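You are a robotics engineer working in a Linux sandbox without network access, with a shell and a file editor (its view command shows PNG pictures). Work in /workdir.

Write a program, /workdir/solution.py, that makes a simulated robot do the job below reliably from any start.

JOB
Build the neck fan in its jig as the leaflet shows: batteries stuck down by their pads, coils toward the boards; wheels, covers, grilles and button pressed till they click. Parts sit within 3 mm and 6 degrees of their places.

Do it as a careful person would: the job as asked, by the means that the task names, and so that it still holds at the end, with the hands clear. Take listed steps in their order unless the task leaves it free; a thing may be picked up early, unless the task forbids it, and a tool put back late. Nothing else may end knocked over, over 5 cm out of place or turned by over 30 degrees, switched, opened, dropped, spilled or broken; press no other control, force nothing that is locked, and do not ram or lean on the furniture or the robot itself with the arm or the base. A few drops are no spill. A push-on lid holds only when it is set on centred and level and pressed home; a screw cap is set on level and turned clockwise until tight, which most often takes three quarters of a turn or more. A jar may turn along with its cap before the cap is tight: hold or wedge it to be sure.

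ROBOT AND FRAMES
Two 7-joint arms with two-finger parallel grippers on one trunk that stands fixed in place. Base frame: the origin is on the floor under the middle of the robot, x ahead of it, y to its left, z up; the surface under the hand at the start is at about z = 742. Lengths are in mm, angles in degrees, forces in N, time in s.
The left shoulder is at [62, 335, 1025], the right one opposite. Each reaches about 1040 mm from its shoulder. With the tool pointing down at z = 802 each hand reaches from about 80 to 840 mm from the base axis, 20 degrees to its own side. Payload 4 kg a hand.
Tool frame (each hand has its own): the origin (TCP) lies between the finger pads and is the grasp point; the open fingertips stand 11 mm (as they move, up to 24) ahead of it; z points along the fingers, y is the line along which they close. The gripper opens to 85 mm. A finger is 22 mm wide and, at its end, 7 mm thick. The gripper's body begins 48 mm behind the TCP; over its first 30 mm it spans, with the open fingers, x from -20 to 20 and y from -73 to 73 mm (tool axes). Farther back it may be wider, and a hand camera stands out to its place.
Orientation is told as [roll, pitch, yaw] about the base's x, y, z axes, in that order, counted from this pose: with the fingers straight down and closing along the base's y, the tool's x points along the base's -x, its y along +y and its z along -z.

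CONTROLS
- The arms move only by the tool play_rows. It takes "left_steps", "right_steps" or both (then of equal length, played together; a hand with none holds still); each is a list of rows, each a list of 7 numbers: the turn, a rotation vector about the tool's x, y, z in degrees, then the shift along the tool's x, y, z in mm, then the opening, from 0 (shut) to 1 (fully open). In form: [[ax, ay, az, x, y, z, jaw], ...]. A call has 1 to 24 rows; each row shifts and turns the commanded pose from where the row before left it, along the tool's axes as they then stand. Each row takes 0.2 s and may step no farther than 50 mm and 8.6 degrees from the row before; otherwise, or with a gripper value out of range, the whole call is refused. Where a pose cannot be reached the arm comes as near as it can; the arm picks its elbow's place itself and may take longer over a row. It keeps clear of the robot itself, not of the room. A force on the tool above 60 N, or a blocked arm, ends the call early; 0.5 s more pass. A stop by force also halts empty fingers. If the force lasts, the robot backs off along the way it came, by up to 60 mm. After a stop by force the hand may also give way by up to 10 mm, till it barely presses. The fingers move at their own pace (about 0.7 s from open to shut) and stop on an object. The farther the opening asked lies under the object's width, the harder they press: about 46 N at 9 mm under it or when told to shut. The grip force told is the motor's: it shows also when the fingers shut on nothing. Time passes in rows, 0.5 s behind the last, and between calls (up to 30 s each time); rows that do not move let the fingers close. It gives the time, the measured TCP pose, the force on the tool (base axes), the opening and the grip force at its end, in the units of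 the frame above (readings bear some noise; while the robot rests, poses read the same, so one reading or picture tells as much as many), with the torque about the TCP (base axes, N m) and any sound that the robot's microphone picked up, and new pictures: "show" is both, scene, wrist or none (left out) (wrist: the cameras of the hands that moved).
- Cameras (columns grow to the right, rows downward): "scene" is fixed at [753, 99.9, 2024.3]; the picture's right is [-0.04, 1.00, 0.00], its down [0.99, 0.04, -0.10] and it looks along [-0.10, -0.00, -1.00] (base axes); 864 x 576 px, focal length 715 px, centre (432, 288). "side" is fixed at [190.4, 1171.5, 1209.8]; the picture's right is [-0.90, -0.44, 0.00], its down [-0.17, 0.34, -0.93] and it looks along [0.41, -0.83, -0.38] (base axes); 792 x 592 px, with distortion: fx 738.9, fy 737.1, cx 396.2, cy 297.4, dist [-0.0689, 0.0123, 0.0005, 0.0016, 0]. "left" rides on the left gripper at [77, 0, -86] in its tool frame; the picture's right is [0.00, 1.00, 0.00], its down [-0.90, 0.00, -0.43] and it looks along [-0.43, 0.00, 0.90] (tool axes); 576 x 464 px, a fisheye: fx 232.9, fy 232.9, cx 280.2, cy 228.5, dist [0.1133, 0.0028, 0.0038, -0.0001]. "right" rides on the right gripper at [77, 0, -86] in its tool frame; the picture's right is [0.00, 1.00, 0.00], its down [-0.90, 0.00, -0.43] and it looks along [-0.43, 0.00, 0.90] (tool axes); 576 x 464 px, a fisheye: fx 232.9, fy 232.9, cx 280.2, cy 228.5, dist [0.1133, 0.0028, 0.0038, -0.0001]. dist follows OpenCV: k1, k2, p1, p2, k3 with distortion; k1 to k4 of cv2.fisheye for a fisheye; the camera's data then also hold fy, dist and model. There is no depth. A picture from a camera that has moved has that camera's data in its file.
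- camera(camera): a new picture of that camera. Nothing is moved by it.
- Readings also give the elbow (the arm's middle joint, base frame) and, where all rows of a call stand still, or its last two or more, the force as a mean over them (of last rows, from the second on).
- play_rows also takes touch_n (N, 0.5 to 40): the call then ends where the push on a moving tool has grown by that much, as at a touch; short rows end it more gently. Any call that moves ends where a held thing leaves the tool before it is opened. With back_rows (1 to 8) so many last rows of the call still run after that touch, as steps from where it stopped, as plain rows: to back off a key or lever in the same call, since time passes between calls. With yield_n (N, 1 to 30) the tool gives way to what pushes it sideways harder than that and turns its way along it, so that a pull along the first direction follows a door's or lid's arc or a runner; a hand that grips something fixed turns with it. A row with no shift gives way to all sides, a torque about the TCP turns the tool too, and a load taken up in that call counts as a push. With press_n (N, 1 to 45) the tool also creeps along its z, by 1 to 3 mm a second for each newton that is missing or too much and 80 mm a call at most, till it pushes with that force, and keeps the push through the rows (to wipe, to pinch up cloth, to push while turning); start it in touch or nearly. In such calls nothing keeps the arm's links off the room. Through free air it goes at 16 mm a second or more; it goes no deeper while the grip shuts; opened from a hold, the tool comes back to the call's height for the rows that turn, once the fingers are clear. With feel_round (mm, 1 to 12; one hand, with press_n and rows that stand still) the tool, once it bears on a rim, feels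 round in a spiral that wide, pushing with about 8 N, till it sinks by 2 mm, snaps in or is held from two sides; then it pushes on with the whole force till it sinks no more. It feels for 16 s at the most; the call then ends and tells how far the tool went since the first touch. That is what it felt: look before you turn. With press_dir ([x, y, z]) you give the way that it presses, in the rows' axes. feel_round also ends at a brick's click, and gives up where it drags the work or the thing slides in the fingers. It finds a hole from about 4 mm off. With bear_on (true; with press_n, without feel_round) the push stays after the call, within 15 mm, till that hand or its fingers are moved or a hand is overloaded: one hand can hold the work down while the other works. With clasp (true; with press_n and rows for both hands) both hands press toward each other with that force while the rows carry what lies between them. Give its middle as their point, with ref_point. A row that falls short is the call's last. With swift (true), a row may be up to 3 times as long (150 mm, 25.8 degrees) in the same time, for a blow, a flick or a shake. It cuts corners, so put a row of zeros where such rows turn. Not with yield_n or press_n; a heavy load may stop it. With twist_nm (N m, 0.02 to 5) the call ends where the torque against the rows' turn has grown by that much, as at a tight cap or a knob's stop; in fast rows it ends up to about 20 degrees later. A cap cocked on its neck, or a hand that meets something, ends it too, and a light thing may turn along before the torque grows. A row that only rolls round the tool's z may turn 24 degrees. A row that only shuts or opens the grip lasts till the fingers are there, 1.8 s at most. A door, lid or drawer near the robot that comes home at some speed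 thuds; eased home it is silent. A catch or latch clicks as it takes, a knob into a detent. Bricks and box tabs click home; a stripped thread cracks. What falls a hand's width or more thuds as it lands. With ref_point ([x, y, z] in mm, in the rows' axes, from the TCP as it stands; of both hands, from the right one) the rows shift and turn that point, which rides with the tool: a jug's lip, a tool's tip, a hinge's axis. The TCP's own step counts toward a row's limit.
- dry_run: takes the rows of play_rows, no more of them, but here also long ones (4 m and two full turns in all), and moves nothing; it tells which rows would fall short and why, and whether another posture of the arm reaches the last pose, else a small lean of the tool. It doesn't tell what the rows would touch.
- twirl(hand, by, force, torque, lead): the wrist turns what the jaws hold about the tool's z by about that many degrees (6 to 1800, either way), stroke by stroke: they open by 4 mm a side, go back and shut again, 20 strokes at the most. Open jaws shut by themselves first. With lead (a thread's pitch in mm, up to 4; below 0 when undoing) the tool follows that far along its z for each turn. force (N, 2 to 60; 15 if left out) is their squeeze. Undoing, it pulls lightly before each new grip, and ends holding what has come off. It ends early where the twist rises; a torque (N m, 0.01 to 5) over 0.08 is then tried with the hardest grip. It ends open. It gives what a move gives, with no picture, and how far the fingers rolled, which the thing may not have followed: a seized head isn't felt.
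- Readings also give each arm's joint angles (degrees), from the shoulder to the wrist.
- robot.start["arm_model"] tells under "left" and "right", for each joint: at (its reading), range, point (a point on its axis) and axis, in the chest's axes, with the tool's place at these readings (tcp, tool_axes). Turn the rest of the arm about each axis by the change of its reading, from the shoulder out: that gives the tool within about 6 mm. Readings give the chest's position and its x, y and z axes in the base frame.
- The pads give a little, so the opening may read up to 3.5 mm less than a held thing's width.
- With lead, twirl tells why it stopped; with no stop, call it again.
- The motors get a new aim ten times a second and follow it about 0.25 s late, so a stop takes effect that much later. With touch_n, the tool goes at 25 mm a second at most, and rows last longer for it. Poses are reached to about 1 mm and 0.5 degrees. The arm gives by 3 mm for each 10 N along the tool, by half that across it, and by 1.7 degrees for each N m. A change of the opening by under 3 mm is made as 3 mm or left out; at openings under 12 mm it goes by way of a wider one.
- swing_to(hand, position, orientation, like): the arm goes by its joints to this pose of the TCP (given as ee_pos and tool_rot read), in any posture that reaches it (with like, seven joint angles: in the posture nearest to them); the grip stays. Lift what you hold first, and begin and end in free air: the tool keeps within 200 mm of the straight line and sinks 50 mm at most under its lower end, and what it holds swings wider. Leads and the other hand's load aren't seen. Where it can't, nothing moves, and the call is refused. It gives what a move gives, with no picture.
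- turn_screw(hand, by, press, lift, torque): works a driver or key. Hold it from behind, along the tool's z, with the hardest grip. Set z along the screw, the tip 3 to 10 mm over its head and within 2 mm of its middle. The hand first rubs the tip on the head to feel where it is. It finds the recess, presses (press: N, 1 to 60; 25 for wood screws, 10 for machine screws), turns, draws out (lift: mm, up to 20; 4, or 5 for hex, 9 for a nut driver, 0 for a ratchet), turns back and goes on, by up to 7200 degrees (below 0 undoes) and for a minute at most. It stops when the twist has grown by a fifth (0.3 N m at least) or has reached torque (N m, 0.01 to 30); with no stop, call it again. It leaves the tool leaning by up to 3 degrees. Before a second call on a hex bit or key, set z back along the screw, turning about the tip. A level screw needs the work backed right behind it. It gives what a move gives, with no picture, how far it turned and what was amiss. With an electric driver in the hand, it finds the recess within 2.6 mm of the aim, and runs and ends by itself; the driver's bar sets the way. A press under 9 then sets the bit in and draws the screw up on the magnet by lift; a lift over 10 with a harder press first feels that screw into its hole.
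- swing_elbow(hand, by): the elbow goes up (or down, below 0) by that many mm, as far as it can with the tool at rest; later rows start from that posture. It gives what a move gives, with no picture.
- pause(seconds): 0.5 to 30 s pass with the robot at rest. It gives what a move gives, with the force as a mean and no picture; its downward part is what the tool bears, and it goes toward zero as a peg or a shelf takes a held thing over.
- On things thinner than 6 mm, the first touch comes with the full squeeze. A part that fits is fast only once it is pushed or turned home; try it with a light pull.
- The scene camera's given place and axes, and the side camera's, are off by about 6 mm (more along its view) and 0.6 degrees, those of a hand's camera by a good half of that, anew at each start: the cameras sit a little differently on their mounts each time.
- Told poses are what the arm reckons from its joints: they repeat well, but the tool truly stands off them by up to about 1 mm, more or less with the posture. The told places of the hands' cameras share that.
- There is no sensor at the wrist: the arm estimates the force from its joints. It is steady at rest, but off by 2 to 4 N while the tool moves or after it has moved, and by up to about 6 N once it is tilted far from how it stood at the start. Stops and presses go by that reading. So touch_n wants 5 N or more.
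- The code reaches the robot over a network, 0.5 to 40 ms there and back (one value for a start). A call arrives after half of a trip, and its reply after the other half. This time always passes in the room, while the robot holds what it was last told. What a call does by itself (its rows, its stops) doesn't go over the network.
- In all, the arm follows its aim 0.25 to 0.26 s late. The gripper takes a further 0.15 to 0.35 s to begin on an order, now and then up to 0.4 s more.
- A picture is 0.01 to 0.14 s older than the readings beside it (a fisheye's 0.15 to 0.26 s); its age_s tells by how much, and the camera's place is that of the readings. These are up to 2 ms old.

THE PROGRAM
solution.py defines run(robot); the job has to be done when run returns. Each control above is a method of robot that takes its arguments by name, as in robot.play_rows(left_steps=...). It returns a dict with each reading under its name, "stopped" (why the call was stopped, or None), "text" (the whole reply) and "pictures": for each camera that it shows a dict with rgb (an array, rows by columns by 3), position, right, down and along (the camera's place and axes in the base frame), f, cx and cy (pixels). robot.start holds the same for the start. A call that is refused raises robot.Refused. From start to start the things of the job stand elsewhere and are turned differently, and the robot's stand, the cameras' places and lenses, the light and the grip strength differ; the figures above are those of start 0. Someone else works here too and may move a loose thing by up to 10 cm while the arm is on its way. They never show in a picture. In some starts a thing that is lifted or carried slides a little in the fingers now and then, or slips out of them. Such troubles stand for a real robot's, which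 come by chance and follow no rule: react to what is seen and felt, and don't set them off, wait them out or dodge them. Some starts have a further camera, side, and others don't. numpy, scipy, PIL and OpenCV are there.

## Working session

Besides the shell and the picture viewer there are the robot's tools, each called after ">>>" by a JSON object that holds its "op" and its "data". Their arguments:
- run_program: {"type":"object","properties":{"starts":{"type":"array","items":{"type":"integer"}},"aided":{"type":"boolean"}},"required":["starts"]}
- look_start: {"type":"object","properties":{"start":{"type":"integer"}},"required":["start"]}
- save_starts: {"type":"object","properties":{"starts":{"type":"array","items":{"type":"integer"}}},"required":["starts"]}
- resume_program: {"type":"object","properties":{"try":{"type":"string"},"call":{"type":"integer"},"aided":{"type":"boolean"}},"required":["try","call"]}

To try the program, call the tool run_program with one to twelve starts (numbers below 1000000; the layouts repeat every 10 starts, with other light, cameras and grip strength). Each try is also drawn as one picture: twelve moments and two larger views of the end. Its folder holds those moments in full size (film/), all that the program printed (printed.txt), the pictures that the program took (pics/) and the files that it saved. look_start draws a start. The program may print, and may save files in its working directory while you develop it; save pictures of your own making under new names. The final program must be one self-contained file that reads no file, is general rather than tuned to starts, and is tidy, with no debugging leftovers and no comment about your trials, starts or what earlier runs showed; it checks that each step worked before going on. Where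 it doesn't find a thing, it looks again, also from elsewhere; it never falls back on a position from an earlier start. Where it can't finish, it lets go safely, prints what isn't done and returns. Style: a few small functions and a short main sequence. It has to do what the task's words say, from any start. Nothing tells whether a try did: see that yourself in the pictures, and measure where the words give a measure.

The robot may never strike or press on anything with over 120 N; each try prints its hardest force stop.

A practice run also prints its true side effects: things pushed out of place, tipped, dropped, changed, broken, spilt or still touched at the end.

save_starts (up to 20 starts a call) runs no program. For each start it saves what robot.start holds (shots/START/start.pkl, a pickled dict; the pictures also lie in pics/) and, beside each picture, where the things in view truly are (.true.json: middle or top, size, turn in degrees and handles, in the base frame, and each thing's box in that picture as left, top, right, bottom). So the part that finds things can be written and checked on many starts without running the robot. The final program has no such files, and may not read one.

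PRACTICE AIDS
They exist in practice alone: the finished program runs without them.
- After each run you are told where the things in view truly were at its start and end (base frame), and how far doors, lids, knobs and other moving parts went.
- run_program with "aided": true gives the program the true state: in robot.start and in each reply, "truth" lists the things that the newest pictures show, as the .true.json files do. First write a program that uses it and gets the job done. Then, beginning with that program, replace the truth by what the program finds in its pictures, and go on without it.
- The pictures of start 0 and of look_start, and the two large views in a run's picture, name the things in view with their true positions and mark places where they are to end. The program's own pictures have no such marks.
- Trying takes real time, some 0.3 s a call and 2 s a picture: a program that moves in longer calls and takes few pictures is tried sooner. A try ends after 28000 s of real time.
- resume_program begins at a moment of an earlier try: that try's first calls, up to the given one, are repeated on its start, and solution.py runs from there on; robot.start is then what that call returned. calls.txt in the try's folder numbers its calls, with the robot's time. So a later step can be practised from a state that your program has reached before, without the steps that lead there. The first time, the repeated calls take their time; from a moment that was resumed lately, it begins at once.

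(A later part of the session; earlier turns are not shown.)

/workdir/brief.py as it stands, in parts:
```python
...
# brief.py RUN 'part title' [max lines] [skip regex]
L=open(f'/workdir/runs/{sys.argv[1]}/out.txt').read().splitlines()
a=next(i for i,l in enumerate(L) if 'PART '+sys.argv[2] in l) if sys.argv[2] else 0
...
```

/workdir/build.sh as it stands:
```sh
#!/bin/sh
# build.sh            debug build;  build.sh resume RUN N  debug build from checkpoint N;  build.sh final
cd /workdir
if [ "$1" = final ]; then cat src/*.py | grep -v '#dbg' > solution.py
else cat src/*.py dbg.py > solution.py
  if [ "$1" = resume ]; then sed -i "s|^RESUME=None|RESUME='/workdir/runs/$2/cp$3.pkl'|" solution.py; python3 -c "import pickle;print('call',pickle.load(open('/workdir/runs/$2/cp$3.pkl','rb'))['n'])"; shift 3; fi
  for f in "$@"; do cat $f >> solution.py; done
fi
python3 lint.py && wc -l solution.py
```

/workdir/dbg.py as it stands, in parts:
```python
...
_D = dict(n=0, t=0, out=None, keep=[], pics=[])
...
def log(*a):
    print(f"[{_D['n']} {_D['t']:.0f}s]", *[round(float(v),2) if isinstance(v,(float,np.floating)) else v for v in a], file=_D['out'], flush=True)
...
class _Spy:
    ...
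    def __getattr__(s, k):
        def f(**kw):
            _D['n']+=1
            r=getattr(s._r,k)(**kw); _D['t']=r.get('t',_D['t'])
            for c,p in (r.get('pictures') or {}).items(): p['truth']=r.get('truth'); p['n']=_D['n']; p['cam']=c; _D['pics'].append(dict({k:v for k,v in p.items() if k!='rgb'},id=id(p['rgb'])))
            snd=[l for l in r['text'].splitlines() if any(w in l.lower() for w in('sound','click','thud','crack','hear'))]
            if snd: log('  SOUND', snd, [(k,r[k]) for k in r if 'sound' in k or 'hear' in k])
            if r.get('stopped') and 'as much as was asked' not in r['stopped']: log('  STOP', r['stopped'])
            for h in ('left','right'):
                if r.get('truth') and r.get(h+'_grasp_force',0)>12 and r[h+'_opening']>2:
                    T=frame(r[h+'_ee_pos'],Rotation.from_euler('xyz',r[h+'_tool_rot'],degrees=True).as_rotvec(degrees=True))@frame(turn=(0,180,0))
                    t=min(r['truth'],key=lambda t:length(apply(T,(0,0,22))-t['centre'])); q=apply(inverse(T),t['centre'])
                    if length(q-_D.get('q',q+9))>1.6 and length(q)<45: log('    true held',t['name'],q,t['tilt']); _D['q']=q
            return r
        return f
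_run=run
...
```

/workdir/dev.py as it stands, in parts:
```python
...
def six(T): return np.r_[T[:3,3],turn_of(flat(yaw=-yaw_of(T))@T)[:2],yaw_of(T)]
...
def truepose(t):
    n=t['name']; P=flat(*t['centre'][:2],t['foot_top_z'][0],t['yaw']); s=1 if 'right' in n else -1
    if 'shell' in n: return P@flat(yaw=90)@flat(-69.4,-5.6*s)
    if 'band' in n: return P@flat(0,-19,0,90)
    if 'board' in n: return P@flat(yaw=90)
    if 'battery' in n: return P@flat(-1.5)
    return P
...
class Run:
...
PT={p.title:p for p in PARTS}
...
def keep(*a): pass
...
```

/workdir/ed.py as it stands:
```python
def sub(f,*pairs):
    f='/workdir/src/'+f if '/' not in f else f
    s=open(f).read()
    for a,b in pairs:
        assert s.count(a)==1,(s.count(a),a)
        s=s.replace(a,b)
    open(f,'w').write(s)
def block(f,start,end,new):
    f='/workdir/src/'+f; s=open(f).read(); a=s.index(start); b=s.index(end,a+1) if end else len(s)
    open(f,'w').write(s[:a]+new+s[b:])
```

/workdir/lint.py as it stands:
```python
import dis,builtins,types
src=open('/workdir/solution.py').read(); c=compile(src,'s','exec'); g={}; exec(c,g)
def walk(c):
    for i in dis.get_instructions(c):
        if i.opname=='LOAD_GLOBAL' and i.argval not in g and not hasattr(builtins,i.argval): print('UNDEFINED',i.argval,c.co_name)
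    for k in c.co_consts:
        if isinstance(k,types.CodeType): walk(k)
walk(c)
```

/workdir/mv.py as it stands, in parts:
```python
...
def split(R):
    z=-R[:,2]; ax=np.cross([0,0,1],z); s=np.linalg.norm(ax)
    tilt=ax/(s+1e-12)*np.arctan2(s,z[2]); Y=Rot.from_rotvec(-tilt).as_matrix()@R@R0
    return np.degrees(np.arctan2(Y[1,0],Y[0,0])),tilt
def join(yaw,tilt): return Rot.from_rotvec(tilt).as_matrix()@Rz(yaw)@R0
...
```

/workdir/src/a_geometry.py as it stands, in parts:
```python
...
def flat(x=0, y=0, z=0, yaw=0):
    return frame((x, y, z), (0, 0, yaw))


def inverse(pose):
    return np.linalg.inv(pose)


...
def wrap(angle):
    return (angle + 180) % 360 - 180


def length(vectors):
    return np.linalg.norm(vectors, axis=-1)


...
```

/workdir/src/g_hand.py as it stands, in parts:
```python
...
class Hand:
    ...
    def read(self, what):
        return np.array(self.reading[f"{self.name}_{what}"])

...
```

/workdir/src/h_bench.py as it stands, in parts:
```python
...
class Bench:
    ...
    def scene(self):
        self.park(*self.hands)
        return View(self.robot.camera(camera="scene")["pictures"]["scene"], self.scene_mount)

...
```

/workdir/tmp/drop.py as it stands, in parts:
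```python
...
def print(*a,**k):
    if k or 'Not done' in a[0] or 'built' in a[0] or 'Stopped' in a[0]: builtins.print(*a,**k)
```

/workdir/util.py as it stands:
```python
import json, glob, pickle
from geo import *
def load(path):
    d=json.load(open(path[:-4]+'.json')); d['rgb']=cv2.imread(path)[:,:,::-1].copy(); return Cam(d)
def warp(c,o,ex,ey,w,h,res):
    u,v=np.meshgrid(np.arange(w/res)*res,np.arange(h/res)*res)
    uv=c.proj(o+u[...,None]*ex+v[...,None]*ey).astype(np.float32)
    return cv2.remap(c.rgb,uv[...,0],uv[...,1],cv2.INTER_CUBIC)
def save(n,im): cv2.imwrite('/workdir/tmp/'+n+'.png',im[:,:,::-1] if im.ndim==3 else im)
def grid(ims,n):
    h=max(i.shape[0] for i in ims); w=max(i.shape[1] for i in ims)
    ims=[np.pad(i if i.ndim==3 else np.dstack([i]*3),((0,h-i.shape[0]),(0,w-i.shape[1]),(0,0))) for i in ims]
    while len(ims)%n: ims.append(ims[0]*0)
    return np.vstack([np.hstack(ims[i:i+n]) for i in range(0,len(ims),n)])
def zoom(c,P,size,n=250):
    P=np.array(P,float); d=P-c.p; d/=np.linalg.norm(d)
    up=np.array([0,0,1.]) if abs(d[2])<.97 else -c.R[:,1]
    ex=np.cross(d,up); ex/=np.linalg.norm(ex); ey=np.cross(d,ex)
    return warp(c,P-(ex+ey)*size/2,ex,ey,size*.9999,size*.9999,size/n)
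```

>>> {"op": "run_program", "data": {"starts": [50,51,52,53,54,55,56,57,58,59], "aided": true}}

```text
start 50: the program ran to its end; ended at 1944 s after 1140 calls; force stops 0; side effects: none; picture: runs/035_start50/film.png
truly, at the start (base frame, mm): left bare shell middle [642.0, 320.0, 741.0], turned -84.0 degrees; blower motor middle [472.0, 174.0, 737.0], turned 168.0 degrees; window plate middle [697.0, 605.0, 735.0], turned -142.0 degrees; padded battery middle [870.0, -160.0, 740.0], turned 140.0 degrees; charging board middle [853.0, 471.0, 735.0], turned -64.0 degrees; right bare shell middle [710.0, -54.0, 741.0], turned -84.0 degrees; blower motor middle [744.0, -303.0, 737.0], turned 34.0 degrees; window plate middle [596.0, -311.0, 735.0], turned 4.0 degrees; padded battery middle [707.0, -377.0, 740.0], turned 131.0 degrees; control board middle [735.0, -243.0, 735.0], turned -55.0 degrees; neck band middle [575.0, 408.0, 736.0], turned -163.0 degrees; blower wheel middle [594.0, 691.0, 737.0], turned -60.0 degrees; left shell cover middle [352.0, 285.0, 738.0], turned -170.0 degrees; blue intake grille middle [712.0, 412.0, 735.0], turned -76.0 degrees; blower wheel middle [958.0, -305.0, 737.0], turned 148.0 degrees; right shell cover middle [699.0, -154.0, 739.0], turned -89.0 degrees
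truly, at the end (base frame, mm): left bare shell middle [649.0, 200.0, 753.0], turned -84.0 degrees; blower motor middle [578.0, 199.0, 751.0], turned -171.0 degrees; window plate middle [579.0, 199.0, 767.0], turned -174.0 degrees; padded battery middle [645.0, 206.0, 754.0], turned 6.0 degrees; charging board middle [703.0, 209.0, 757.0], turned -84.0 degrees; right bare shell middle [664.0, 62.0, 753.0], turned -84.0 degrees; blower motor middle [595.0, 50.0, 751.0], turned 38.0 degrees; window plate middle [595.0, 50.0, 767.0], turned 5.0 degrees; padded battery middle [662.0, 56.0, 754.0], turned 6.0 degrees; control board middle [719.0, 65.0, 757.0], turned -82.0 degrees; neck band middle [758.0, 142.0, 754.0], turned -84.0 degrees; blower wheel middle [578.0, 199.0, 754.0], turned -84.0 degrees; left shell cover middle [649.0, 200.0, 768.0], turned -83.0 degrees; blue intake grille middle [579.0, 198.0, 777.0], turned -70.0 degrees; blower wheel middle [595.0, 50.0, 754.0], turned 149.0 degrees; right shell cover middle [664.0, 62.0, 769.0], turned -84.0 degrees
The neck fan is built.

start 51: the program ran to its end; ended at 2056 s after 1222 calls; force stops 0; side effects: none; picture: runs/035_start51/film.png
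truly, at the start (base frame, mm): left bare shell middle [418.0, 155.0, 744.0], turned -158.0 degrees; blower motor middle [579.0, 688.0, 740.0], turned -60.0 degrees; window plate middle [677.0, 533.0, 738.0], turned -22.0 degrees; padded battery middle [760.0, -316.0, 743.0], turned -157.0 degrees; charging board middle [658.0, 428.0, 738.0], turned -59.0 degrees; right bare shell middle [615.0, 27.0, 744.0], turned -89.0 degrees; blower motor middle [423.0, 14.0, 740.0], turned 44.0 degrees; window plate middle [809.0, -296.0, 738.0], turned 10.0 degrees; padded battery middle [500.0, -133.0, 743.0], turned -85.0 degrees; control board middle [681.0, -251.0, 738.0], turned -76.0 degrees; neck band middle [808.0, 689.0, 739.0], turned -9.0 degrees; blower wheel middle [526.0, 468.0, 739.0], turned -76.0 degrees; left shell cover middle [408.0, 411.0, 741.0], turned 20.0 degrees; blue intake grille middle [577.0, 627.0, 738.0], turned 14.0 degrees; blower wheel middle [600.0, -181.0, 739.0], turned 53.0 degrees; right shell cover middle [649.0, -66.0, 742.0], turned -85.0 degrees
truly, at the end (base frame, mm): left bare shell middle [615.0, 279.0, 756.0], turned -88.0 degrees; blower motor middle [545.0, 283.0, 754.0], turned -88.0 degrees; window plate middle [545.0, 283.0, 769.0], turned -87.0 degrees; padded battery middle [611.0, 285.0, 757.0], turned 2.0 degrees; charging board middle [670.0, 284.0, 760.0], turned -88.0 degrees; right bare shell middle [620.0, 141.0, 756.0], turned -88.0 degrees; blower motor middle [551.0, 132.0, 754.0], turned 85.0 degrees; window plate middle [551.0, 132.0, 769.0], turned 2.0 degrees; padded battery middle [617.0, 135.0, 757.0], turned 2.0 degrees; control board middle [674.0, 140.0, 760.0], turned -86.0 degrees; neck band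 middle [719.0, 213.0, 757.0], turned -88.0 degrees; blower wheel middle [545.0, 283.0, 757.0], turned -89.0 degrees; left shell cover middle [615.0, 279.0, 771.0], turned -88.0 degrees; blue intake grille middle [545.0, 282.0, 780.0], turned -14.0 degrees; blower wheel middle [551.0, 132.0, 757.0], turned 34.0 degrees; right shell cover middle [620.0, 141.0, 772.0], turned -88.0 degrees
left shell: it slipped out of the fingers
left cover: it slipped out of the fingers
left cover: it slipped out of the fingers
right grille: it slipped out of the fingers
The neck fan is built.

start 52: the program ran to its end; ended at 1883 s after 1106 calls; force stops 0; side effects: none; picture: runs/035_start52/film.png
truly, at the start (base frame, mm): left bare shell middle [651.0, 231.0, 745.0], turned -91.0 degrees; blower motor middle [380.0, 192.0, 741.0], turned 41.0 degrees; window plate middle [514.0, 421.0, 739.0], turned -79.0 degrees; padded battery middle [783.0, -432.0, 744.0], turned 64.0 degrees; charging board middle [812.0, 367.0, 739.0], turned 115.0 degrees; right bare shell middle [405.0, 48.0, 745.0], turned -166.0 degrees; blower motor middle [628.0, -125.0, 741.0], turned -77.0 degrees; window plate middle [716.0, -142.0, 739.0], turned 160.0 degrees; padded battery middle [628.0, -384.0, 744.0], turned 78.0 degrees; control board middle [874.0, -197.0, 739.0], turned -147.0 degrees; neck band middle [801.0, 494.0, 740.0], turned -87.0 degrees; blower wheel middle [890.0, 331.0, 740.0], turned 62.0 degrees; left shell cover middle [663.0, 335.0, 741.0], turned -86.0 degrees; blue intake grille middle [587.0, 442.0, 738.0], turned -15.0 degrees; blower wheel middle [462.0, -340.0, 740.0], turned 139.0 degrees; right shell cover middle [434.0, -206.0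, 743.0], turned 116.0 degrees
truly, at the end (base frame, mm): left bare shell middle [620.0, 117.0, 757.0], turned -93.0 degrees; blower motor middle [551.0, 127.0, 755.0], turned -22.0 degrees; window plate middle [551.0, 127.0, 770.0], turned -98.0 degrees; padded battery middle [610.0, -27.0, 758.0], turned -3.0 degrees; charging board middle [675.0, 118.0, 761.0], turned -96.0 degrees; right bare shell middle [613.0, -22.0, 757.0], turned -93.0 degrees; blower motor middle [543.0, -24.0, 755.0], turned -96.0 degrees; window plate middle [544.0, -24.0, 770.0], turned 177.0 degrees; padded battery middle [617.0, 123.0, 758.0], turned -4.0 degrees; control board middle [667.0, -28.0, 761.0], turned -92.0 degrees; neck band middle [718.0, 43.0, 758.0], turned -92.0 degrees; blower wheel middle [551.0, 127.0, 758.0], turned 11.0 degrees; left shell cover middle [620.0, 117.0, 771.0], turned -92.0 degrees; blue intake grille middle [551.0, 126.0, 780.0], turned -32.0 degrees; blower wheel middle [543.0, -24.0, 758.0], turned 139.0 degrees; right shell cover middle [613.0, -22.0, 773.0], turned -92.0 degrees
The neck fan is built.

start 53: the program ran to its end; ended at 1768 s after 1055 calls; force stops 0; side effects: none; picture: runs/035_start53/film.png
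truly, at the start (base frame, mm): left bare shell middle [476.0, 27.0, 760.0], turned -171.0 degrees; blower motor middle [627.0, 367.0, 755.0], turned 133.0 degrees; window plate middle [522.0, 430.0, 753.0], turned 82.0 degrees; padded battery middle [668.0, -307.0, 758.0], turned 59.0 degrees; charging board middle [655.0, 103.0, 753.0], turned -35.0 degrees; right bare shell middle [388.0, -191.0, 760.0], turned 0.0 degrees; blower motor middle [606.0, -471.0, 755.0], turned -168.0 degrees; window plate middle [695.0, -529.0, 753.0], turned -178.0 degrees; padded battery middle [738.0, -215.0, 764.0], turned 91.0 degrees; control board middle [731.0, -315.0, 753.0], turned 169.0 degrees; neck band middle [717.0, 252.0, 755.0], turned -174.0 degrees; blower wheel middle [690.0, 471.0, 755.0], turned 141.0 degrees; left shell cover middle [481.0, 257.0, 756.0], turned -102.0 degrees; blue intake grille middle [932.0, 283.0, 753.0], turned 26.0 degrees; blower wheel middle [815.0, -329.0, 755.0], turned -97.0 degrees; right shell cover middle [391.0, -434.0, 758.0], turned -30.0 degrees
truly, at the end (base frame, mm): left bare shell middle [634.0, 0.0, 772.0], turned -87.0 degrees; blower motor middle [564.0, 2.0, 769.0], turned 137.0 degrees; window plate middle [564.0, 2.0, 785.0], turned 3.0 degrees; padded battery middle [639.0, -145.0, 772.0], turned 3.0 degrees; charging board middle [688.0, 6.0, 775.0], turned -87.0 degrees; right bare shell middle [641.0, -139.0, 772.0], turned -87.0 degrees; blower motor middle [573.0, -148.0, 769.0], turned -150.0 degrees; window plate middle [572.0, -148.0, 785.0], turned -177.0 degrees; padded battery middle [631.0, 6.0, 772.0], turned 3.0 degrees; control board middle [696.0, -138.0, 775.0], turned -87.0 degrees; neck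 band middle [740.0, -64.0, 773.0], turned -87.0 degrees; blower wheel middle [564.0, 2.0, 772.0], turned 129.0 degrees; left shell cover middle [634.0, 0.0, 786.0], turned -87.0 degrees; blue intake grille middle [564.0, 2.0, 795.0], turned -31.0 degrees; blower wheel middle [573.0, -148.0, 773.0], turned -154.0 degrees; right shell cover middle [641.0, -139.0, 788.0], turned -87.0 degrees
The neck fan is built.

start 54: the program ran to its end; ended at 1652 s after 1016 calls; force stops 0; side effects: none; picture: runs/035_start54/film.png
truly, at the start (base frame, mm): left bare shell middle [693.0, 178.0, 743.0], turned -105.0 degrees; blower motor middle [718.0, 533.0, 739.0], turned 18.0 degrees; window plate middle [498.0, 222.0, 737.0], turned -76.0 degrees; padded battery middle [549.0, -388.0, 742.0], turned 94.0 degrees; charging board middle [849.0, 156.0, 737.0], turned -44.0 degrees; right bare shell middle [447.0, -157.0, 743.0], turned -42.0 degrees; blower motor middle [612.0, -443.0, 739.0], turned 6.0 degrees; window plate middle [630.0, -333.0, 737.0], turned -86.0 degrees; padded battery middle [701.0, -329.0, 742.0], turned -101.0 degrees; control board middle [659.0, -402.0, 737.0], turned -71.0 degrees; neck band middle [844.0, 429.0, 738.0], turned -46.0 degrees; blower wheel middle [371.0, 201.0, 738.0], turned 24.0 degrees; left shell cover middle [752.0, 292.0, 739.0], turned -97.0 degrees; blue intake grille middle [642.0, 422.0, 736.0], turned -158.0 degrees; blower wheel middle [517.0, -494.0, 738.0], turned 31.0 degrees; right shell cover middle [695.0, -200.0, 741.0], turned 62.0 degrees
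truly, at the end (base frame, mm): left bare shell middle [656.0, 52.0, 755.0], turned -93.0 degrees; blower motor middle [586.0, 62.0, 753.0], turned -4.0 degrees; window plate middle [587.0, 61.0, 768.0], turned -93.0 degrees; padded battery middle [645.0, -93.0, 756.0], turned -3.0 degrees; charging board middle [710.0, 53.0, 759.0], turned -92.0 degrees; right bare shell middle [648.0, -87.0, 755.0], turned -93.0 degrees; blower motor middle [579.0, -90.0, 753.0], turned 18.0 degrees; window plate middle [579.0, -90.0, 768.0], turned -93.0 degrees; padded battery middle [654.0, 58.0, 756.0], turned -3.0 degrees; control board middle [703.0, -93.0, 759.0], turned -93.0 degrees; neck band middle [754.0, -22.0, 756.0], turned -93.0 degrees; blower wheel middle [586.0, 62.0, 756.0], turned -44.0 degrees; left shell cover middle [656.0, 52.0, 770.0], turned -92.0 degrees; blue intake grille middle [587.0, 61.0, 779.0], turned -175.0 degrees; blower wheel middle [579.0, -90.0, 756.0], turned 40.0 degrees; right shell cover middle [648.0, -87.0, 771.0], turned -93.0 degrees
The neck fan is built.

start 55: the program ran to its end; ended at 2006 s after 1195 calls; force stops 0; side effects: none; picture: runs/035_start55/film.png
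truly, at the start (base frame, mm): left bare shell middle [393.0, 328.0, 745.0], turned 94.0 degrees; blower motor middle [660.0, 410.0, 741.0], turned -39.0 degrees; window plate middle [813.0, 596.0, 739.0], turned -64.0 degrees; padded battery middle [442.0, -212.0, 744.0], turned -149.0 degrees; charging board middle [324.0, 549.0, 739.0], turned -62.0 degrees; right bare shell middle [590.0, -28.0, 745.0], turned -90.0 degrees; blower motor middle [489.0, -223.0, 741.0], turned -57.0 degrees; window plate middle [299.0, -28.0, 739.0], turned -62.0 degrees; padded battery middle [726.0, -63.0, 744.0], turned 101.0 degrees; control board middle [690.0, -301.0, 739.0], turned -54.0 degrees; neck band middle [797.0, 408.0, 740.0], turned -41.0 degrees; blower wheel middle [512.0, 677.0, 740.0], turned 132.0 degrees; left shell cover middle [466.0, 467.0, 741.0], turned 106.0 degrees; blue intake grille middle [735.0, 540.0, 738.0], turned 156.0 degrees; blower wheel middle [620.0, -198.0, 740.0], turned -91.0 degrees; right shell cover middle [590.0, -116.0, 743.0], turned -90.0 degrees
truly, at the end (base frame, mm): left bare shell middle [582.0, 230.0, 757.0], turned -90.0 degrees; blower motor middle [513.0, 236.0, 755.0], turned -57.0 degrees; window plate middle [513.0, 236.0, 770.0], turned -180.0 degrees; padded battery middle [581.0, 86.0, 758.0], turned 0.0 degrees; charging board middle [637.0, 234.0, 761.0], turned -88.0 degrees; right bare shell middle [583.0, 91.0, 757.0], turned -90.0 degrees; blower motor middle [513.0, 86.0, 755.0], turned -43.0 degrees; window plate middle [514.0, 86.0, 770.0], turned 0.0 degrees; padded battery middle [580.0, 236.0, 758.0], turned 0.0 degrees; control board middle [637.0, 89.0, 761.0], turned -90.0 degrees; neck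 band middle [685.0, 162.0, 758.0], turned -89.0 degrees; blower wheel middle [513.0, 236.0, 758.0], turned 84.0 degrees; left shell cover middle [582.0, 230.0, 771.0], turned -90.0 degrees; blue intake grille middle [513.0, 236.0, 780.0], turned 145.0 degrees; blower wheel middle [513.0, 86.0, 758.0], turned -109.0 degrees; right shell cover middle [583.0, 91.0, 773.0], turned -90.0 degrees
left grille: it slipped out of the fingers
The neck fan is built.

start 56: the program ran to its end; ended at 1907 s after 1124 calls; force stops 0; side effects: none; picture: runs/035_start56/film.png
truly, at the start (base frame, mm): left bare shell middle [377.0, 144.0, 760.0], turned -173.0 degrees; blower motor middle [607.0, 438.0, 756.0], turned -70.0 degrees; window plate middle [495.0, 473.0, 754.0], turned -122.0 degrees; padded battery middle [577.0, -293.0, 759.0], turned -53.0 degrees; charging board middle [616.0, 625.0, 754.0], turned 22.0 degrees; right bare shell middle [618.0, 8.0, 760.0], turned -94.0 degrees; blower motor middle [748.0, -38.0, 756.0], turned -152.0 degrees; window plate middle [584.0, -187.0, 754.0], turned -174.0 degrees; padded battery middle [695.0, -340.0, 759.0], turned -39.0 degrees; control board middle [662.0, -167.0, 754.0], turned -150.0 degrees; neck band middle [870.0, 635.0, 755.0], turned -24.0 degrees; blower wheel middle [514.0, 689.0, 755.0], turned -16.0 degrees; left shell cover middle [389.0, 586.0, 756.0], turned -75.0 degrees; blue intake grille middle [758.0, 562.0, 753.0], turned -173.0 degrees; blower wheel middle [557.0, -115.0, 755.0], turned -164.0 degrees; right shell cover middle [396.0, -126.0, 758.0], turned -38.0 degrees
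truly, at the end (base frame, mm): left bare shell middle [608.0, 266.0, 772.0], turned -89.0 degrees; blower motor middle [539.0, 271.0, 770.0], turned -84.0 degrees; window plate middle [539.0, 270.0, 785.0], turned -179.0 degrees; padded battery middle [606.0, 272.0, 773.0], turned 1.0 degrees; charging board middle [664.0, 271.0, 776.0], turned -89.0 degrees; right bare shell middle [612.0, 128.0, 772.0], turned -89.0 degrees; blower motor middle [544.0, 121.0, 770.0], turned 179.0 degrees; window plate middle [542.0, 121.0, 785.0], turned -179.0 degrees; padded battery middle [609.0, 122.0, 773.0], turned 1.0 degrees; control board middle [667.0, 126.0, 776.0], turned -89.0 degrees; neck band middle [713.0, 199.0, 773.0], turned -88.0 degrees; blower wheel middle [539.0, 271.0, 773.0], turned -61.0 degrees; left shell cover middle [608.0, 266.0, 787.0], turned -89.0 degrees; blue intake grille middle [539.0, 270.0, 796.0], turned 171.0 degrees; blower wheel middle [544.0, 121.0, 773.0], turned -117.0 degrees; right shell cover middle [612.0, 128.0, 788.0], turned -89.0 degrees
right shell: it slipped out of the fingers
right cover: it slipped out of the fingers
The neck fan is built.

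start 57: the program ran to its end; ended at 2030 s after 1203 calls; force stops 0; side effects: none; picture: runs/035_start57/film.png
truly, at the start (base frame, mm): left bare shell middle [560.0, 189.0, 741.0], turned 100.0 degrees; blower motor middle [493.0, 486.0, 737.0], turned -47.0 degrees; window plate middle [641.0, 476.0, 735.0], turned 3.0 degrees; padded battery middle [466.0, -243.0, 740.0], turned -165.0 degrees; charging board middle [523.0, 422.0, 735.0], turned 10.0 degrees; right bare shell middle [499.0, -471.0, 741.0], turned -143.0 degrees; blower motor middle [825.0, -302.0, 737.0], turned 23.0 degrees; window plate middle [565.0, -323.0, 735.0], turned -100.0 degrees; padded battery middle [806.0, -484.0, 740.0], turned 108.0 degrees; control board middle [688.0, -434.0, 735.0], turned 110.0 degrees; neck band middle [905.0, 474.0, 736.0], turned -133.0 degrees; blower wheel middle [728.0, 276.0, 736.0], turned 109.0 degrees; left shell cover middle [580.0, 324.0, 738.0], turned -69.0 degrees; blue intake grille middle [765.0, 422.0, 735.0], turned -68.0 degrees; blower wheel middle [419.0, 48.0, 736.0], turned 110.0 degrees; right shell cover middle [702.0, -204.0, 739.0], turned 157.0 degrees
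truly, at the end (base frame, mm): left bare shell middle [620.0, 85.0, 753.0], turned -89.0 degrees; blower motor middle [550.0, 89.0, 751.0], turned -57.0 degrees; window plate middle [550.0, 89.0, 766.0], turned 2.0 degrees; padded battery middle [617.0, 90.0, 754.0], turned 1.0 degrees; charging board middle [675.0, 89.0, 757.0], turned -89.0 degrees; right bare shell middle [623.0, -54.0, 753.0], turned -89.0 degrees; blower motor middle [554.0, -61.0, 751.0], turned -34.0 degrees; window plate middle [554.0, -61.0, 766.0], turned -89.0 degrees; padded battery middle [621.0, -60.0, 754.0], turned 2.0 degrees; control board middle [677.0, -56.0, 757.0], turned -89.0 degrees; neck band middle [724.0, 18.0, 754.0], turned -89.0 degrees; blower wheel middle [550.0, 89.0, 754.0], turned 109.0 degrees; left shell cover middle [620.0, 85.0, 768.0], turned -88.0 degrees; blue intake grille middle [551.0, 88.0, 777.0], turned -66.0 degrees; blower wheel middle [554.0, -61.0, 754.0], turned 70.0 degrees; right shell cover middle [623.0, -54.0, 769.0], turned -88.0 degrees
right shell: it slid in the fingers
right shell: it slid in the fingers
left shell: it slid in the fingers
neck band: it slipped out of the fingers
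The neck fan is built.

start 58: the program ran to its end; ended at 1907 s after 1129 calls; force stops 0; side effects: none; picture: runs/035_start58/film.png
truly, at the start (base frame, mm): left bare shell middle [412.0, 214.0, 750.0], turned 167.0 degrees; blower motor middle [540.0, 547.0, 746.0], turned -108.0 degrees; window plate middle [839.0, 455.0, 744.0], turned 57.0 degrees; padded battery middle [605.0, 112.0, 760.0], turned -92.0 degrees; charging board middle [658.0, 359.0, 744.0], turned 48.0 degrees; right bare shell middle [537.0, -120.0, 750.0], turned -77.0 degrees; blower motor middle [548.0, -281.0, 746.0], turned 165.0 degrees; window plate middle [963.0, -139.0, 744.0], turned -104.0 degrees; padded battery middle [835.0, -305.0, 748.0], turned 165.0 degrees; control board middle [646.0, -243.0, 744.0], turned 158.0 degrees; neck band middle [696.0, 626.0, 745.0], turned -135.0 degrees; blower wheel middle [440.0, 523.0, 745.0], turned -60.0 degrees; left shell cover middle [596.0, 448.0, 746.0], turned -78.0 degrees; blue intake grille middle [754.0, 417.0, 743.0], turned 45.0 degrees; blower wheel middle [537.0, -356.0, 745.0], turned 25.0 degrees; right shell cover middle [769.0, -142.0, 748.0], turned 101.0 degrees
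truly, at the end (base frame, mm): left bare shell middle [619.0, 211.0, 762.0], turned -84.0 degrees; blower motor middle [549.0, 211.0, 760.0], turned -133.0 degrees; window plate middle [550.0, 210.0, 775.0], turned 96.0 degrees; padded battery middle [616.0, 217.0, 762.0], turned 7.0 degrees; charging board middle [673.0, 220.0, 766.0], turned -84.0 degrees; right bare shell middle [633.0, 73.0, 762.0], turned -85.0 degrees; blower motor middle [564.0, 60.0, 760.0], turned 171.0 degrees; window plate middle [564.0, 61.0, 775.0], turned -83.0 degrees; padded battery middle [631.0, 67.0, 762.0], turned 6.0 degrees; control board middle [688.0, 74.0, 766.0], turned -85.0 degrees; neck band middle [728.0, 152.0, 763.0], turned -84.0 degrees; blower wheel middle [549.0, 211.0, 763.0], turned -86.0 degrees; left shell cover middle [619.0, 211.0, 776.0], turned -84.0 degrees; blue intake grille middle [550.0, 210.0, 785.0], turned 51.0 degrees; blower wheel middle [564.0, 60.0, 763.0], turned 34.0 degrees; right shell cover middle [632.0, 73.0, 778.0], turned -84.0 degrees
right grille: it slipped out of the fingers
The neck fan is built.

start 59: the program ran to its end; ended at 1963 s after 1161 calls; force stops 0; side effects: none; picture: runs/035_start59/film.png
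truly, at the start (base frame, mm): left bare shell middle [668.0, 287.0, 754.0], turned -89.0 degrees; blower motor middle [528.0, 406.0, 750.0], turned 20.0 degrees; window plate middle [633.0, 518.0, 748.0], turned -173.0 degrees; padded battery middle [540.0, -274.0, 753.0], turned 135.0 degrees; charging board middle [527.0, 278.0, 748.0], turned 153.0 degrees; right bare shell middle [741.0, -61.0, 754.0], turned -85.0 degrees; blower motor middle [557.0, -81.0, 750.0], turned 151.0 degrees; window plate middle [560.0, -397.0, 748.0], turned -30.0 degrees; padded battery middle [765.0, -366.0, 753.0], turned -107.0 degrees; control board middle [699.0, -327.0, 748.0], turned -131.0 degrees; neck band middle [830.0, 543.0, 749.0], turned 152.0 degrees; blower wheel middle [705.0, 593.0, 749.0], turned 6.0 degrees; left shell cover middle [713.0, 396.0, 751.0], turned -92.0 degrees; blue intake grille middle [477.0, 523.0, 748.0], turned -18.0 degrees; blower wheel middle [487.0, 32.0, 749.0], turned 85.0 degrees; right shell cover middle [683.0, -170.0, 752.0], turned -93.0 degrees
truly, at the end (base frame, mm): left bare shell middle [641.0, 174.0, 766.0], turned -85.0 degrees; blower motor middle [572.0, 173.0, 764.0], turned 10.0 degrees; window plate middle [572.0, 173.0, 779.0], turned -176.0 degrees; padded battery middle [638.0, 179.0, 767.0], turned 5.0 degrees; charging board middle [695.0, 182.0, 770.0], turned -85.0 degrees; right bare shell middle [654.0, 36.0, 766.0], turned -85.0 degrees; blower motor middle [586.0, 23.0, 764.0], turned 133.0 degrees; window plate middle [586.0, 23.0, 779.0], turned 5.0 degrees; padded battery middle [652.0, 30.0, 767.0], turned 5.0 degrees; control board middle [710.0, 38.0, 770.0], turned -85.0 degrees; neck band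 middle [750.0, 114.0, 767.0], turned -84.0 degrees; blower wheel middle [572.0, 173.0, 767.0], turned 0.0 degrees; left shell cover middle [641.0, 174.0, 781.0], turned -84.0 degrees; blue intake grille middle [572.0, 173.0, 790.0], turned -43.0 degrees; blower wheel middle [586.0, 23.0, 767.0], turned 123.0 degrees; right shell cover middle [654.0, 36.0, 782.0], turned -85.0 degrees
right shell: it is no longer where it was
The neck fan is built.
```

```bash
cd /workdir && cat > final.py <<'EOF'
from dev import *
import os
# true offsets from the seats at the last picture with truth
for d in sorted(glob.glob('runs/'+sys.argv[1])):
    if not os.path.exists(d+'/keep.pkl'): continue
    P=pickle.load(open(d+'/keep.pkl','rb'))['pics']; T=P[-1]['truth']; out=[]
    if not T: continue
    for side in ('right','left'):
        S=[truepose(t) for t in T if side+' bare' in t['name']]
        if not S: continue
        for nm,key in (('motor','motor'),('wheel','wheel'),('window plate','plate'),('battery','battery'),('board','board'),('cover','cover')):
            p=PT[side+' '+nm]; C=[six(inverse(S[0]@flat(*p.seat))@truepose(t)) for t in T if key in t['name']]
            if not C: continue
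            c=min(C,key=lambda c:length(c[:3])); y=0 if p.symmetry==1 else (c[5]+p.symmetry/2)%p.symmetry-p.symmetry/2
            if length(c[:3])>1.9 or abs(y)>2.9: out.append(f"{side[0]} {key} {c[:3].round(1)} {y:.0f}")
    print(d[5:],open(d+'/out.txt').read().count("'snap')"),'snaps','; '.join(out))
EOF
python3 final.py '03[135]*'; python3 - <<'EOF'
from dev import *
for run,pos in (('033_start36',(539,271)),('035_start52',(551,127)),('033_start40',(596,48))):
    r=Run(run); last=None; o=[]
    for p in r.pics:
        for t in p['truth'] or []:
            if 'plate' in t['name'] and length(np.subtract(t['centre'][:2],pos))<5 and (t['yaw'],t['centre'][2])!=last: last=(t['yaw'],t['centre'][2]); o.append((p['n'],*last))
    print(run,o); print([l.split()[0][1:]+' '+l.split('PART')[1].strip() for l in open(r.dir+'/out.txt') if 'PART' in l][6:])
    print([l.strip()[:110] for l in open(r.dir+'/out.txt') if 'CHECK' in l and 'plate' in l])
EOF
```

```text
031_start31 7 snaps l plate [ 0.5 -0.2  0.3] 6
031_start32 2 snaps r plate [ 0.6 -0.8  0.3] -8; r battery [0.1 0.5 2. ] 0; r board [ 208.3 -164.3  -21.6] -55; r cover [ -48.4 -148.1  -30. ] -152; l motor [137.    1.5   3. ] 0; l wheel [137.    1.5  -3.2] 0; l plate [-101.3 -378.   -16.7] -2; l battery [ 3.9 -7.9  0. ] 168; l board [-202.6 -746.4  732.4] 162; l cover [ 233.6 -530.8  724. ] 65
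031_start33 7 snaps r plate [0.  0.2 1.3] -10
031_start34 2 snaps r motor [-0.4  0.4  8. ] 0; r wheel [-0.4  0.4  7.8] 0; r plate [-0.4  0.4  5.3] -2; r battery [-1.1  0.3  3. ] 0; r board [262.3  17.4 -21.6] 7; r cover [  33.4 -202.1  -30. ] 123; l battery [ -34.7 -121.7    3. ] 42; l board [132.6 111.4 -21.6] 49; l cover [ 83.9 249.5 -30. ] -4
031_start36 0 snaps r motor [202.3 -31.2  -2. ] 0; r wheel [  17.1 -121.4   -5.2] 0; r plate [  49.1 -191.3  -18.7] 10; r battery [ -17.5 -296.4   -2. ] -49; r board [   1.4 -168.9   -9.6] -56; r cover [-176.9 -204.2  -18. ] 56; l motor [ 202.7 -162.   -29. ] 0; l wheel [  10.4 -235.6  -32.2] 0; l plate [  36.1 -308.1  -45.7] 5; l battery [ -39.6 -412.7  -29. ] -54; l board [  -9.6 -286.4  -36.6] -61; l cover [-190.1 -301.3  -45. ] 51
031_start38 7 snaps r plate [ 0.6 -0.4  1.3] 3
033_start32 2 snaps r board [123.7 401.5 -21.6] -152; r cover [ -41.7 -149.   -30. ] -151; l board [128.5 253.9 -21.6] -153; l cover [ 35.2 212.1 -30. ] 6
033_start36 7 snaps l plate [-0.5  0.6  1.3] 8
033_start40 7 snaps r plate [ 1.3 -1.3  1.3] -4; l board [-1.   0.8  0.4] 3
033_start41 7 snaps 
033_start44 7 snaps 
033_start47 7 snaps r board [ 2.3  0.6 -0.6] 0
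033_start48 7 snaps 
035_start50 7 snaps 
035_start51 7 snaps l battery [-1.9  0.5  0. ] 0
035_start52 7 snaps l plate [-0.   0.8  0.3] -5; l board [0.2 1.3 0.4] -3
035_start53 7 snaps 
035_start54 7 snaps 
035_start55 7 snaps 
035_start56 7 snaps l board [1.4 1.4 0.4] 0
035_start57 7 snaps 
035_start58 7 snaps 
035_start59 7 snaps r plate [ 0.5 -1.4  1.3] 0
033_start36 [(410, -178.0, 782.0), (425, -178.0, 773.0), (921, -171.0, 773.0)]
['347 right window plate', '385 left window plate', '431 right battery', '490 left battery', '585 right board', '687 left board', '754 neck band', '816 right cover', '884 left cover', '943 right button', '1012 right grille', '1117 left grille']
['[385 642s]   CHECK right window plate [ 0.    0.08  0.03  0.    0.01 -0.6 ] rise 0.04 [-82.22 -75.42  19.39   ', '[431 706s]   CHECK left window plate [ 0.61  0.42 -0.25  0.    0.    0.53] rise -0.25 [-82.58  75.53  18.97   ']
035_start52 [(447, -93.0, 780.0), (457, -93.0, 770.0), (560, -92.0, 770.0), (764, -98.0, 770.0), (792, -99.0, 770.0), (904, -98.0, 770.0)]
['381 right window plate', '421 left window plate', '463 right battery', '522 left battery', '584 right board', '665 left board', '732 neck band', '798 right cover', '867 left cover', '927 right button', '986 right grille', '1045 left grille']
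['[421 704s]   CHECK right window plate [ 0.45  0.5  -0.25  0.   -0.   -1.13] rise -0.25 [-82.06 -74.45  18.92  ', '[463 770s]   CHECK left window plate [ 0.25 -0.1   0.01  0.    0.    0.03] rise 0.01 [-83.19  75.14  19.39   0']
033_start40 [(626, 96.0, 795.0), (637, 96.0, 784.0), (1042, 97.0, 784.0), (1085, 96.0, 784.0), (1208, 92.0, 784.0)]
['495 right window plate', '643 left window plate', '685 right battery', '745 left battery', '843 right board', '919 left board', '1010 neck band', '1048 right cover', '1109 left cover', '1163 right button', '1231 right grille', '1292 left grille']
['[643 1148s]   CHECK right window plate [ 0.32  0.04 -0.67  0.    0.01  0.34] rise -0.67 [-83.09 -74.    18.61 ', '[685 1229s]   CHECK left window plate [-0.08 -0.18 -0.61  0.    0.01  0.29] rise -0.6 [-83.92  74.93  18.91   ']
```

```bash
cd /workdir && python3 - <<'EOF'
from dev import *
import os,re
for d in sorted(glob.glob('runs/02[1589]*')+glob.glob('runs/03[135]*')):
    if not os.path.exists(d+'/keep.pkl'): continue
    P=pickle.load(open(d+'/keep.pkl','rb'))['pics']; L=open(d+'/out.txt').read().splitlines()
    if not P[-1]['truth']: continue
    for side in ('right','left'):
        S=[truepose(t) for t in P[-1]['truth'] if side+' bare' in t['name']]
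        if not S: continue
        last=None
        for p in P:
            for t in p['truth'] or []:
                if 'plate' in t['name'] and length(t['centre']-S[0][:3,3]-(0,0,24))<4:
                    if last and abs(wrap(t['yaw']-last[1]))>=3:
                        ev=[l.split(']')[1].split()[0] for l in L if last[0]<int(l[1:].split()[0])<p['n']]
                        part=[l.split('PART')[1] for l in L if 'PART' in l and int(l[1:].split()[0])<p['n']][-1]
                        print(d[5:],side,last[0],p['n'],wrap(t['yaw']-last[1]),part,{e:ev.count(e) for e in ev if e in('press','lower','SOUND','TROUBLE')})
                    last=(p['n'],t['yaw'])
EOF
```

```text
025_start21 left 455 472 -12.0  left window plate {'lower': 1}
025_start22 right 457 474 13.0  right window plate {'lower': 1}
025_start22 right 896 906 -8.0  right cover {'lower': 1}
028_start30 left 455 475 90.0  left window plate {'lower': 1}
029_start27 right 1182 1191 3.0  right cover {'lower': 1}
029_start35 left 1238 1250 -7.0  left cover {'lower': 1}
031_start31 left 890 899 6.0  left cover {'lower': 1}
031_start32 right 490 608 -6.0  left battery {'press': 7, 'SOUND': 1, 'TROUBLE': 1}
031_start33 right 511 552 -4.0  right battery {'TROUBLE': 1}
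031_start33 right 1152 1161 -6.0  right button {'lower': 1}
033_start36 left 909 921 7.0  left cover {'lower': 1}
033_start40 right 1199 1208 -4.0  right button {'lower': 1}
035_start51 left 479 497 15.0  left window plate {'lower': 1}
035_start52 left 749 764 -6.0  neck band {}
```

```bash
cd /workdir && python3 - <<'EOF'
from ed import *
sub('/workdir/dbg.py',("            return r\n        return f","""            for t in r.get('truth') or []:
                if 'plate' in t['name'] or 'bare' in t['name']:
                    key=min(_D.setdefault('pl',{(0,0,0,''):None}),key=lambda q:length(np.subtract(q[:3],t['centre']))+99*(q[3]!=t['name']))
                    if length(np.subtract(key[:3],t['centre']))>5: key=(*t['centre'],t['name']); _D['pl'][key]=t
                    o=_D['pl'][key]
                    if abs(wrap(o['yaw']-t['yaw']))>=2: log('    TURNED',t['name'],o['centre'],o['yaw'],o['tilt'],t['centre'],t['yaw'],t['tilt'],k,{a:(np.array(b).sum(0)[3:6],b[-1][6]) if 'steps' in a else b for a,b in kw.items()}); _D['pl'][key]=t
            return r
        return f"""))
EOF
./build.sh; python3 - <<'EOF'
import json,glob
f=glob.glob('/workdir/shots/*/pics/*scene.true.json')[0]
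for t in json.load(open(f)):
    if any(w in t['name'] for w in('plate','motor','board')): print(t)
EOF
grep -h "^\[\(74[5-9]\|75.\|76[0-9]\) " runs/035_start52/out.txt | cut -c1-170; grep -h "^\[\(90[5-9]\|91.\|92[0-9]\) " runs/033_start36/out.txt | cut -c1-170
```

```text
1466 solution.py
[749 1303s]   last look [-0.17 -0.48 -0.06 -0.    0.   -0.23] 1.0
[754 1308s]     true held neck band [ 12.07 -24.66  31.1 ] 0
[755 1309s]   grip 14.8 45.1 [ 0.3  -0.12 -0.63 -0.17  0.1   0.16] [-0.3  1.1  2.3]
[759 1322s]   set down [426.02  14.25 733.93   0.    -0.   162.31] [ 0.57 -0.13  0.91] [-10.7  64.4 -58.8 101.1  38.7  46.4  72.9]
[909 1690s]   held [-0.4   0.18  0.03  0.    0.13 -0.08 -0.    0.06] 0.97
[909 1690s]   base [ 0.  0.  0.  0. -0.  0.] 0.0
[916 1698s]   lower [0 0] True [ 0.6  -0.49  1.22] [ 0.3  1.9 -0.1]
[927 1715s]   seen left cover left [539.04 270.91  32.2    0.    -0.     1.81] 0.93
[927 1715s]   base [ 0.  0.  0.  0. -0.  0.] 0.0
[927 1715s]   CHECK left cover [0.   0.03 1.27 0.   0.   0.15] rise 1.27 [-83.18  74.93  19.96   0.    -0.     0.3 ]
[929 1723s]   press [-0.11 -0.42 -0.96] [0.9 0.8 0.8]Traceback (most recent call last):
  File "<stdin>", line 4, in <module>
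  File "<stdin>", line 4, in <genexpr>
TypeError: string indices must be integers, not 'str'
```

```bash
cd /workdir && python3 - <<'EOF'
import json,glob
f=glob.glob('/workdir/shots/*/pics/*scene.true.json')[0]
D=json.load(open(f)); print(list(D))
for t in D['things']:
    if any(w in t['name'] for w in('plate','board')): print(t)
EOF
```

```text
['time_s', 'things']
{'name': 'window plate', 'centre': [522.0, 430.0, 735.0], 'size': [51.0, 51.0, 10.0], 'yaw': 82.0, 'tilt': 0, 'foot_top_z': [731.0, 740.0], 'box': [136, 334, 168, 364]}
{'name': 'charging board', 'centre': [655.0, 103.0, 735.0], 'size': [24.0, 24.0, 10.0], 'yaw': -35.0, 'tilt': 0, 'foot_top_z': [731.0, 740.0], 'box': [337, 239, 357, 257]}
{'name': 'window plate', 'centre': [695.0, -529.0, 735.0], 'size': [51.0, 51.0, 10.0], 'yaw': -178.0, 'tilt': 0, 'foot_top_z': [731.0, 740.0], 'box': [693, 171, 723, 198]}
{'name': 'control board', 'centre': [731.0, -315.0, 735.0], 'size': [24.0, 24.0, 10.0], 'yaw': 169.0, 'tilt': 0, 'foot_top_z': [731.0, 740.0], 'box': [576, 174, 590, 187]}
```

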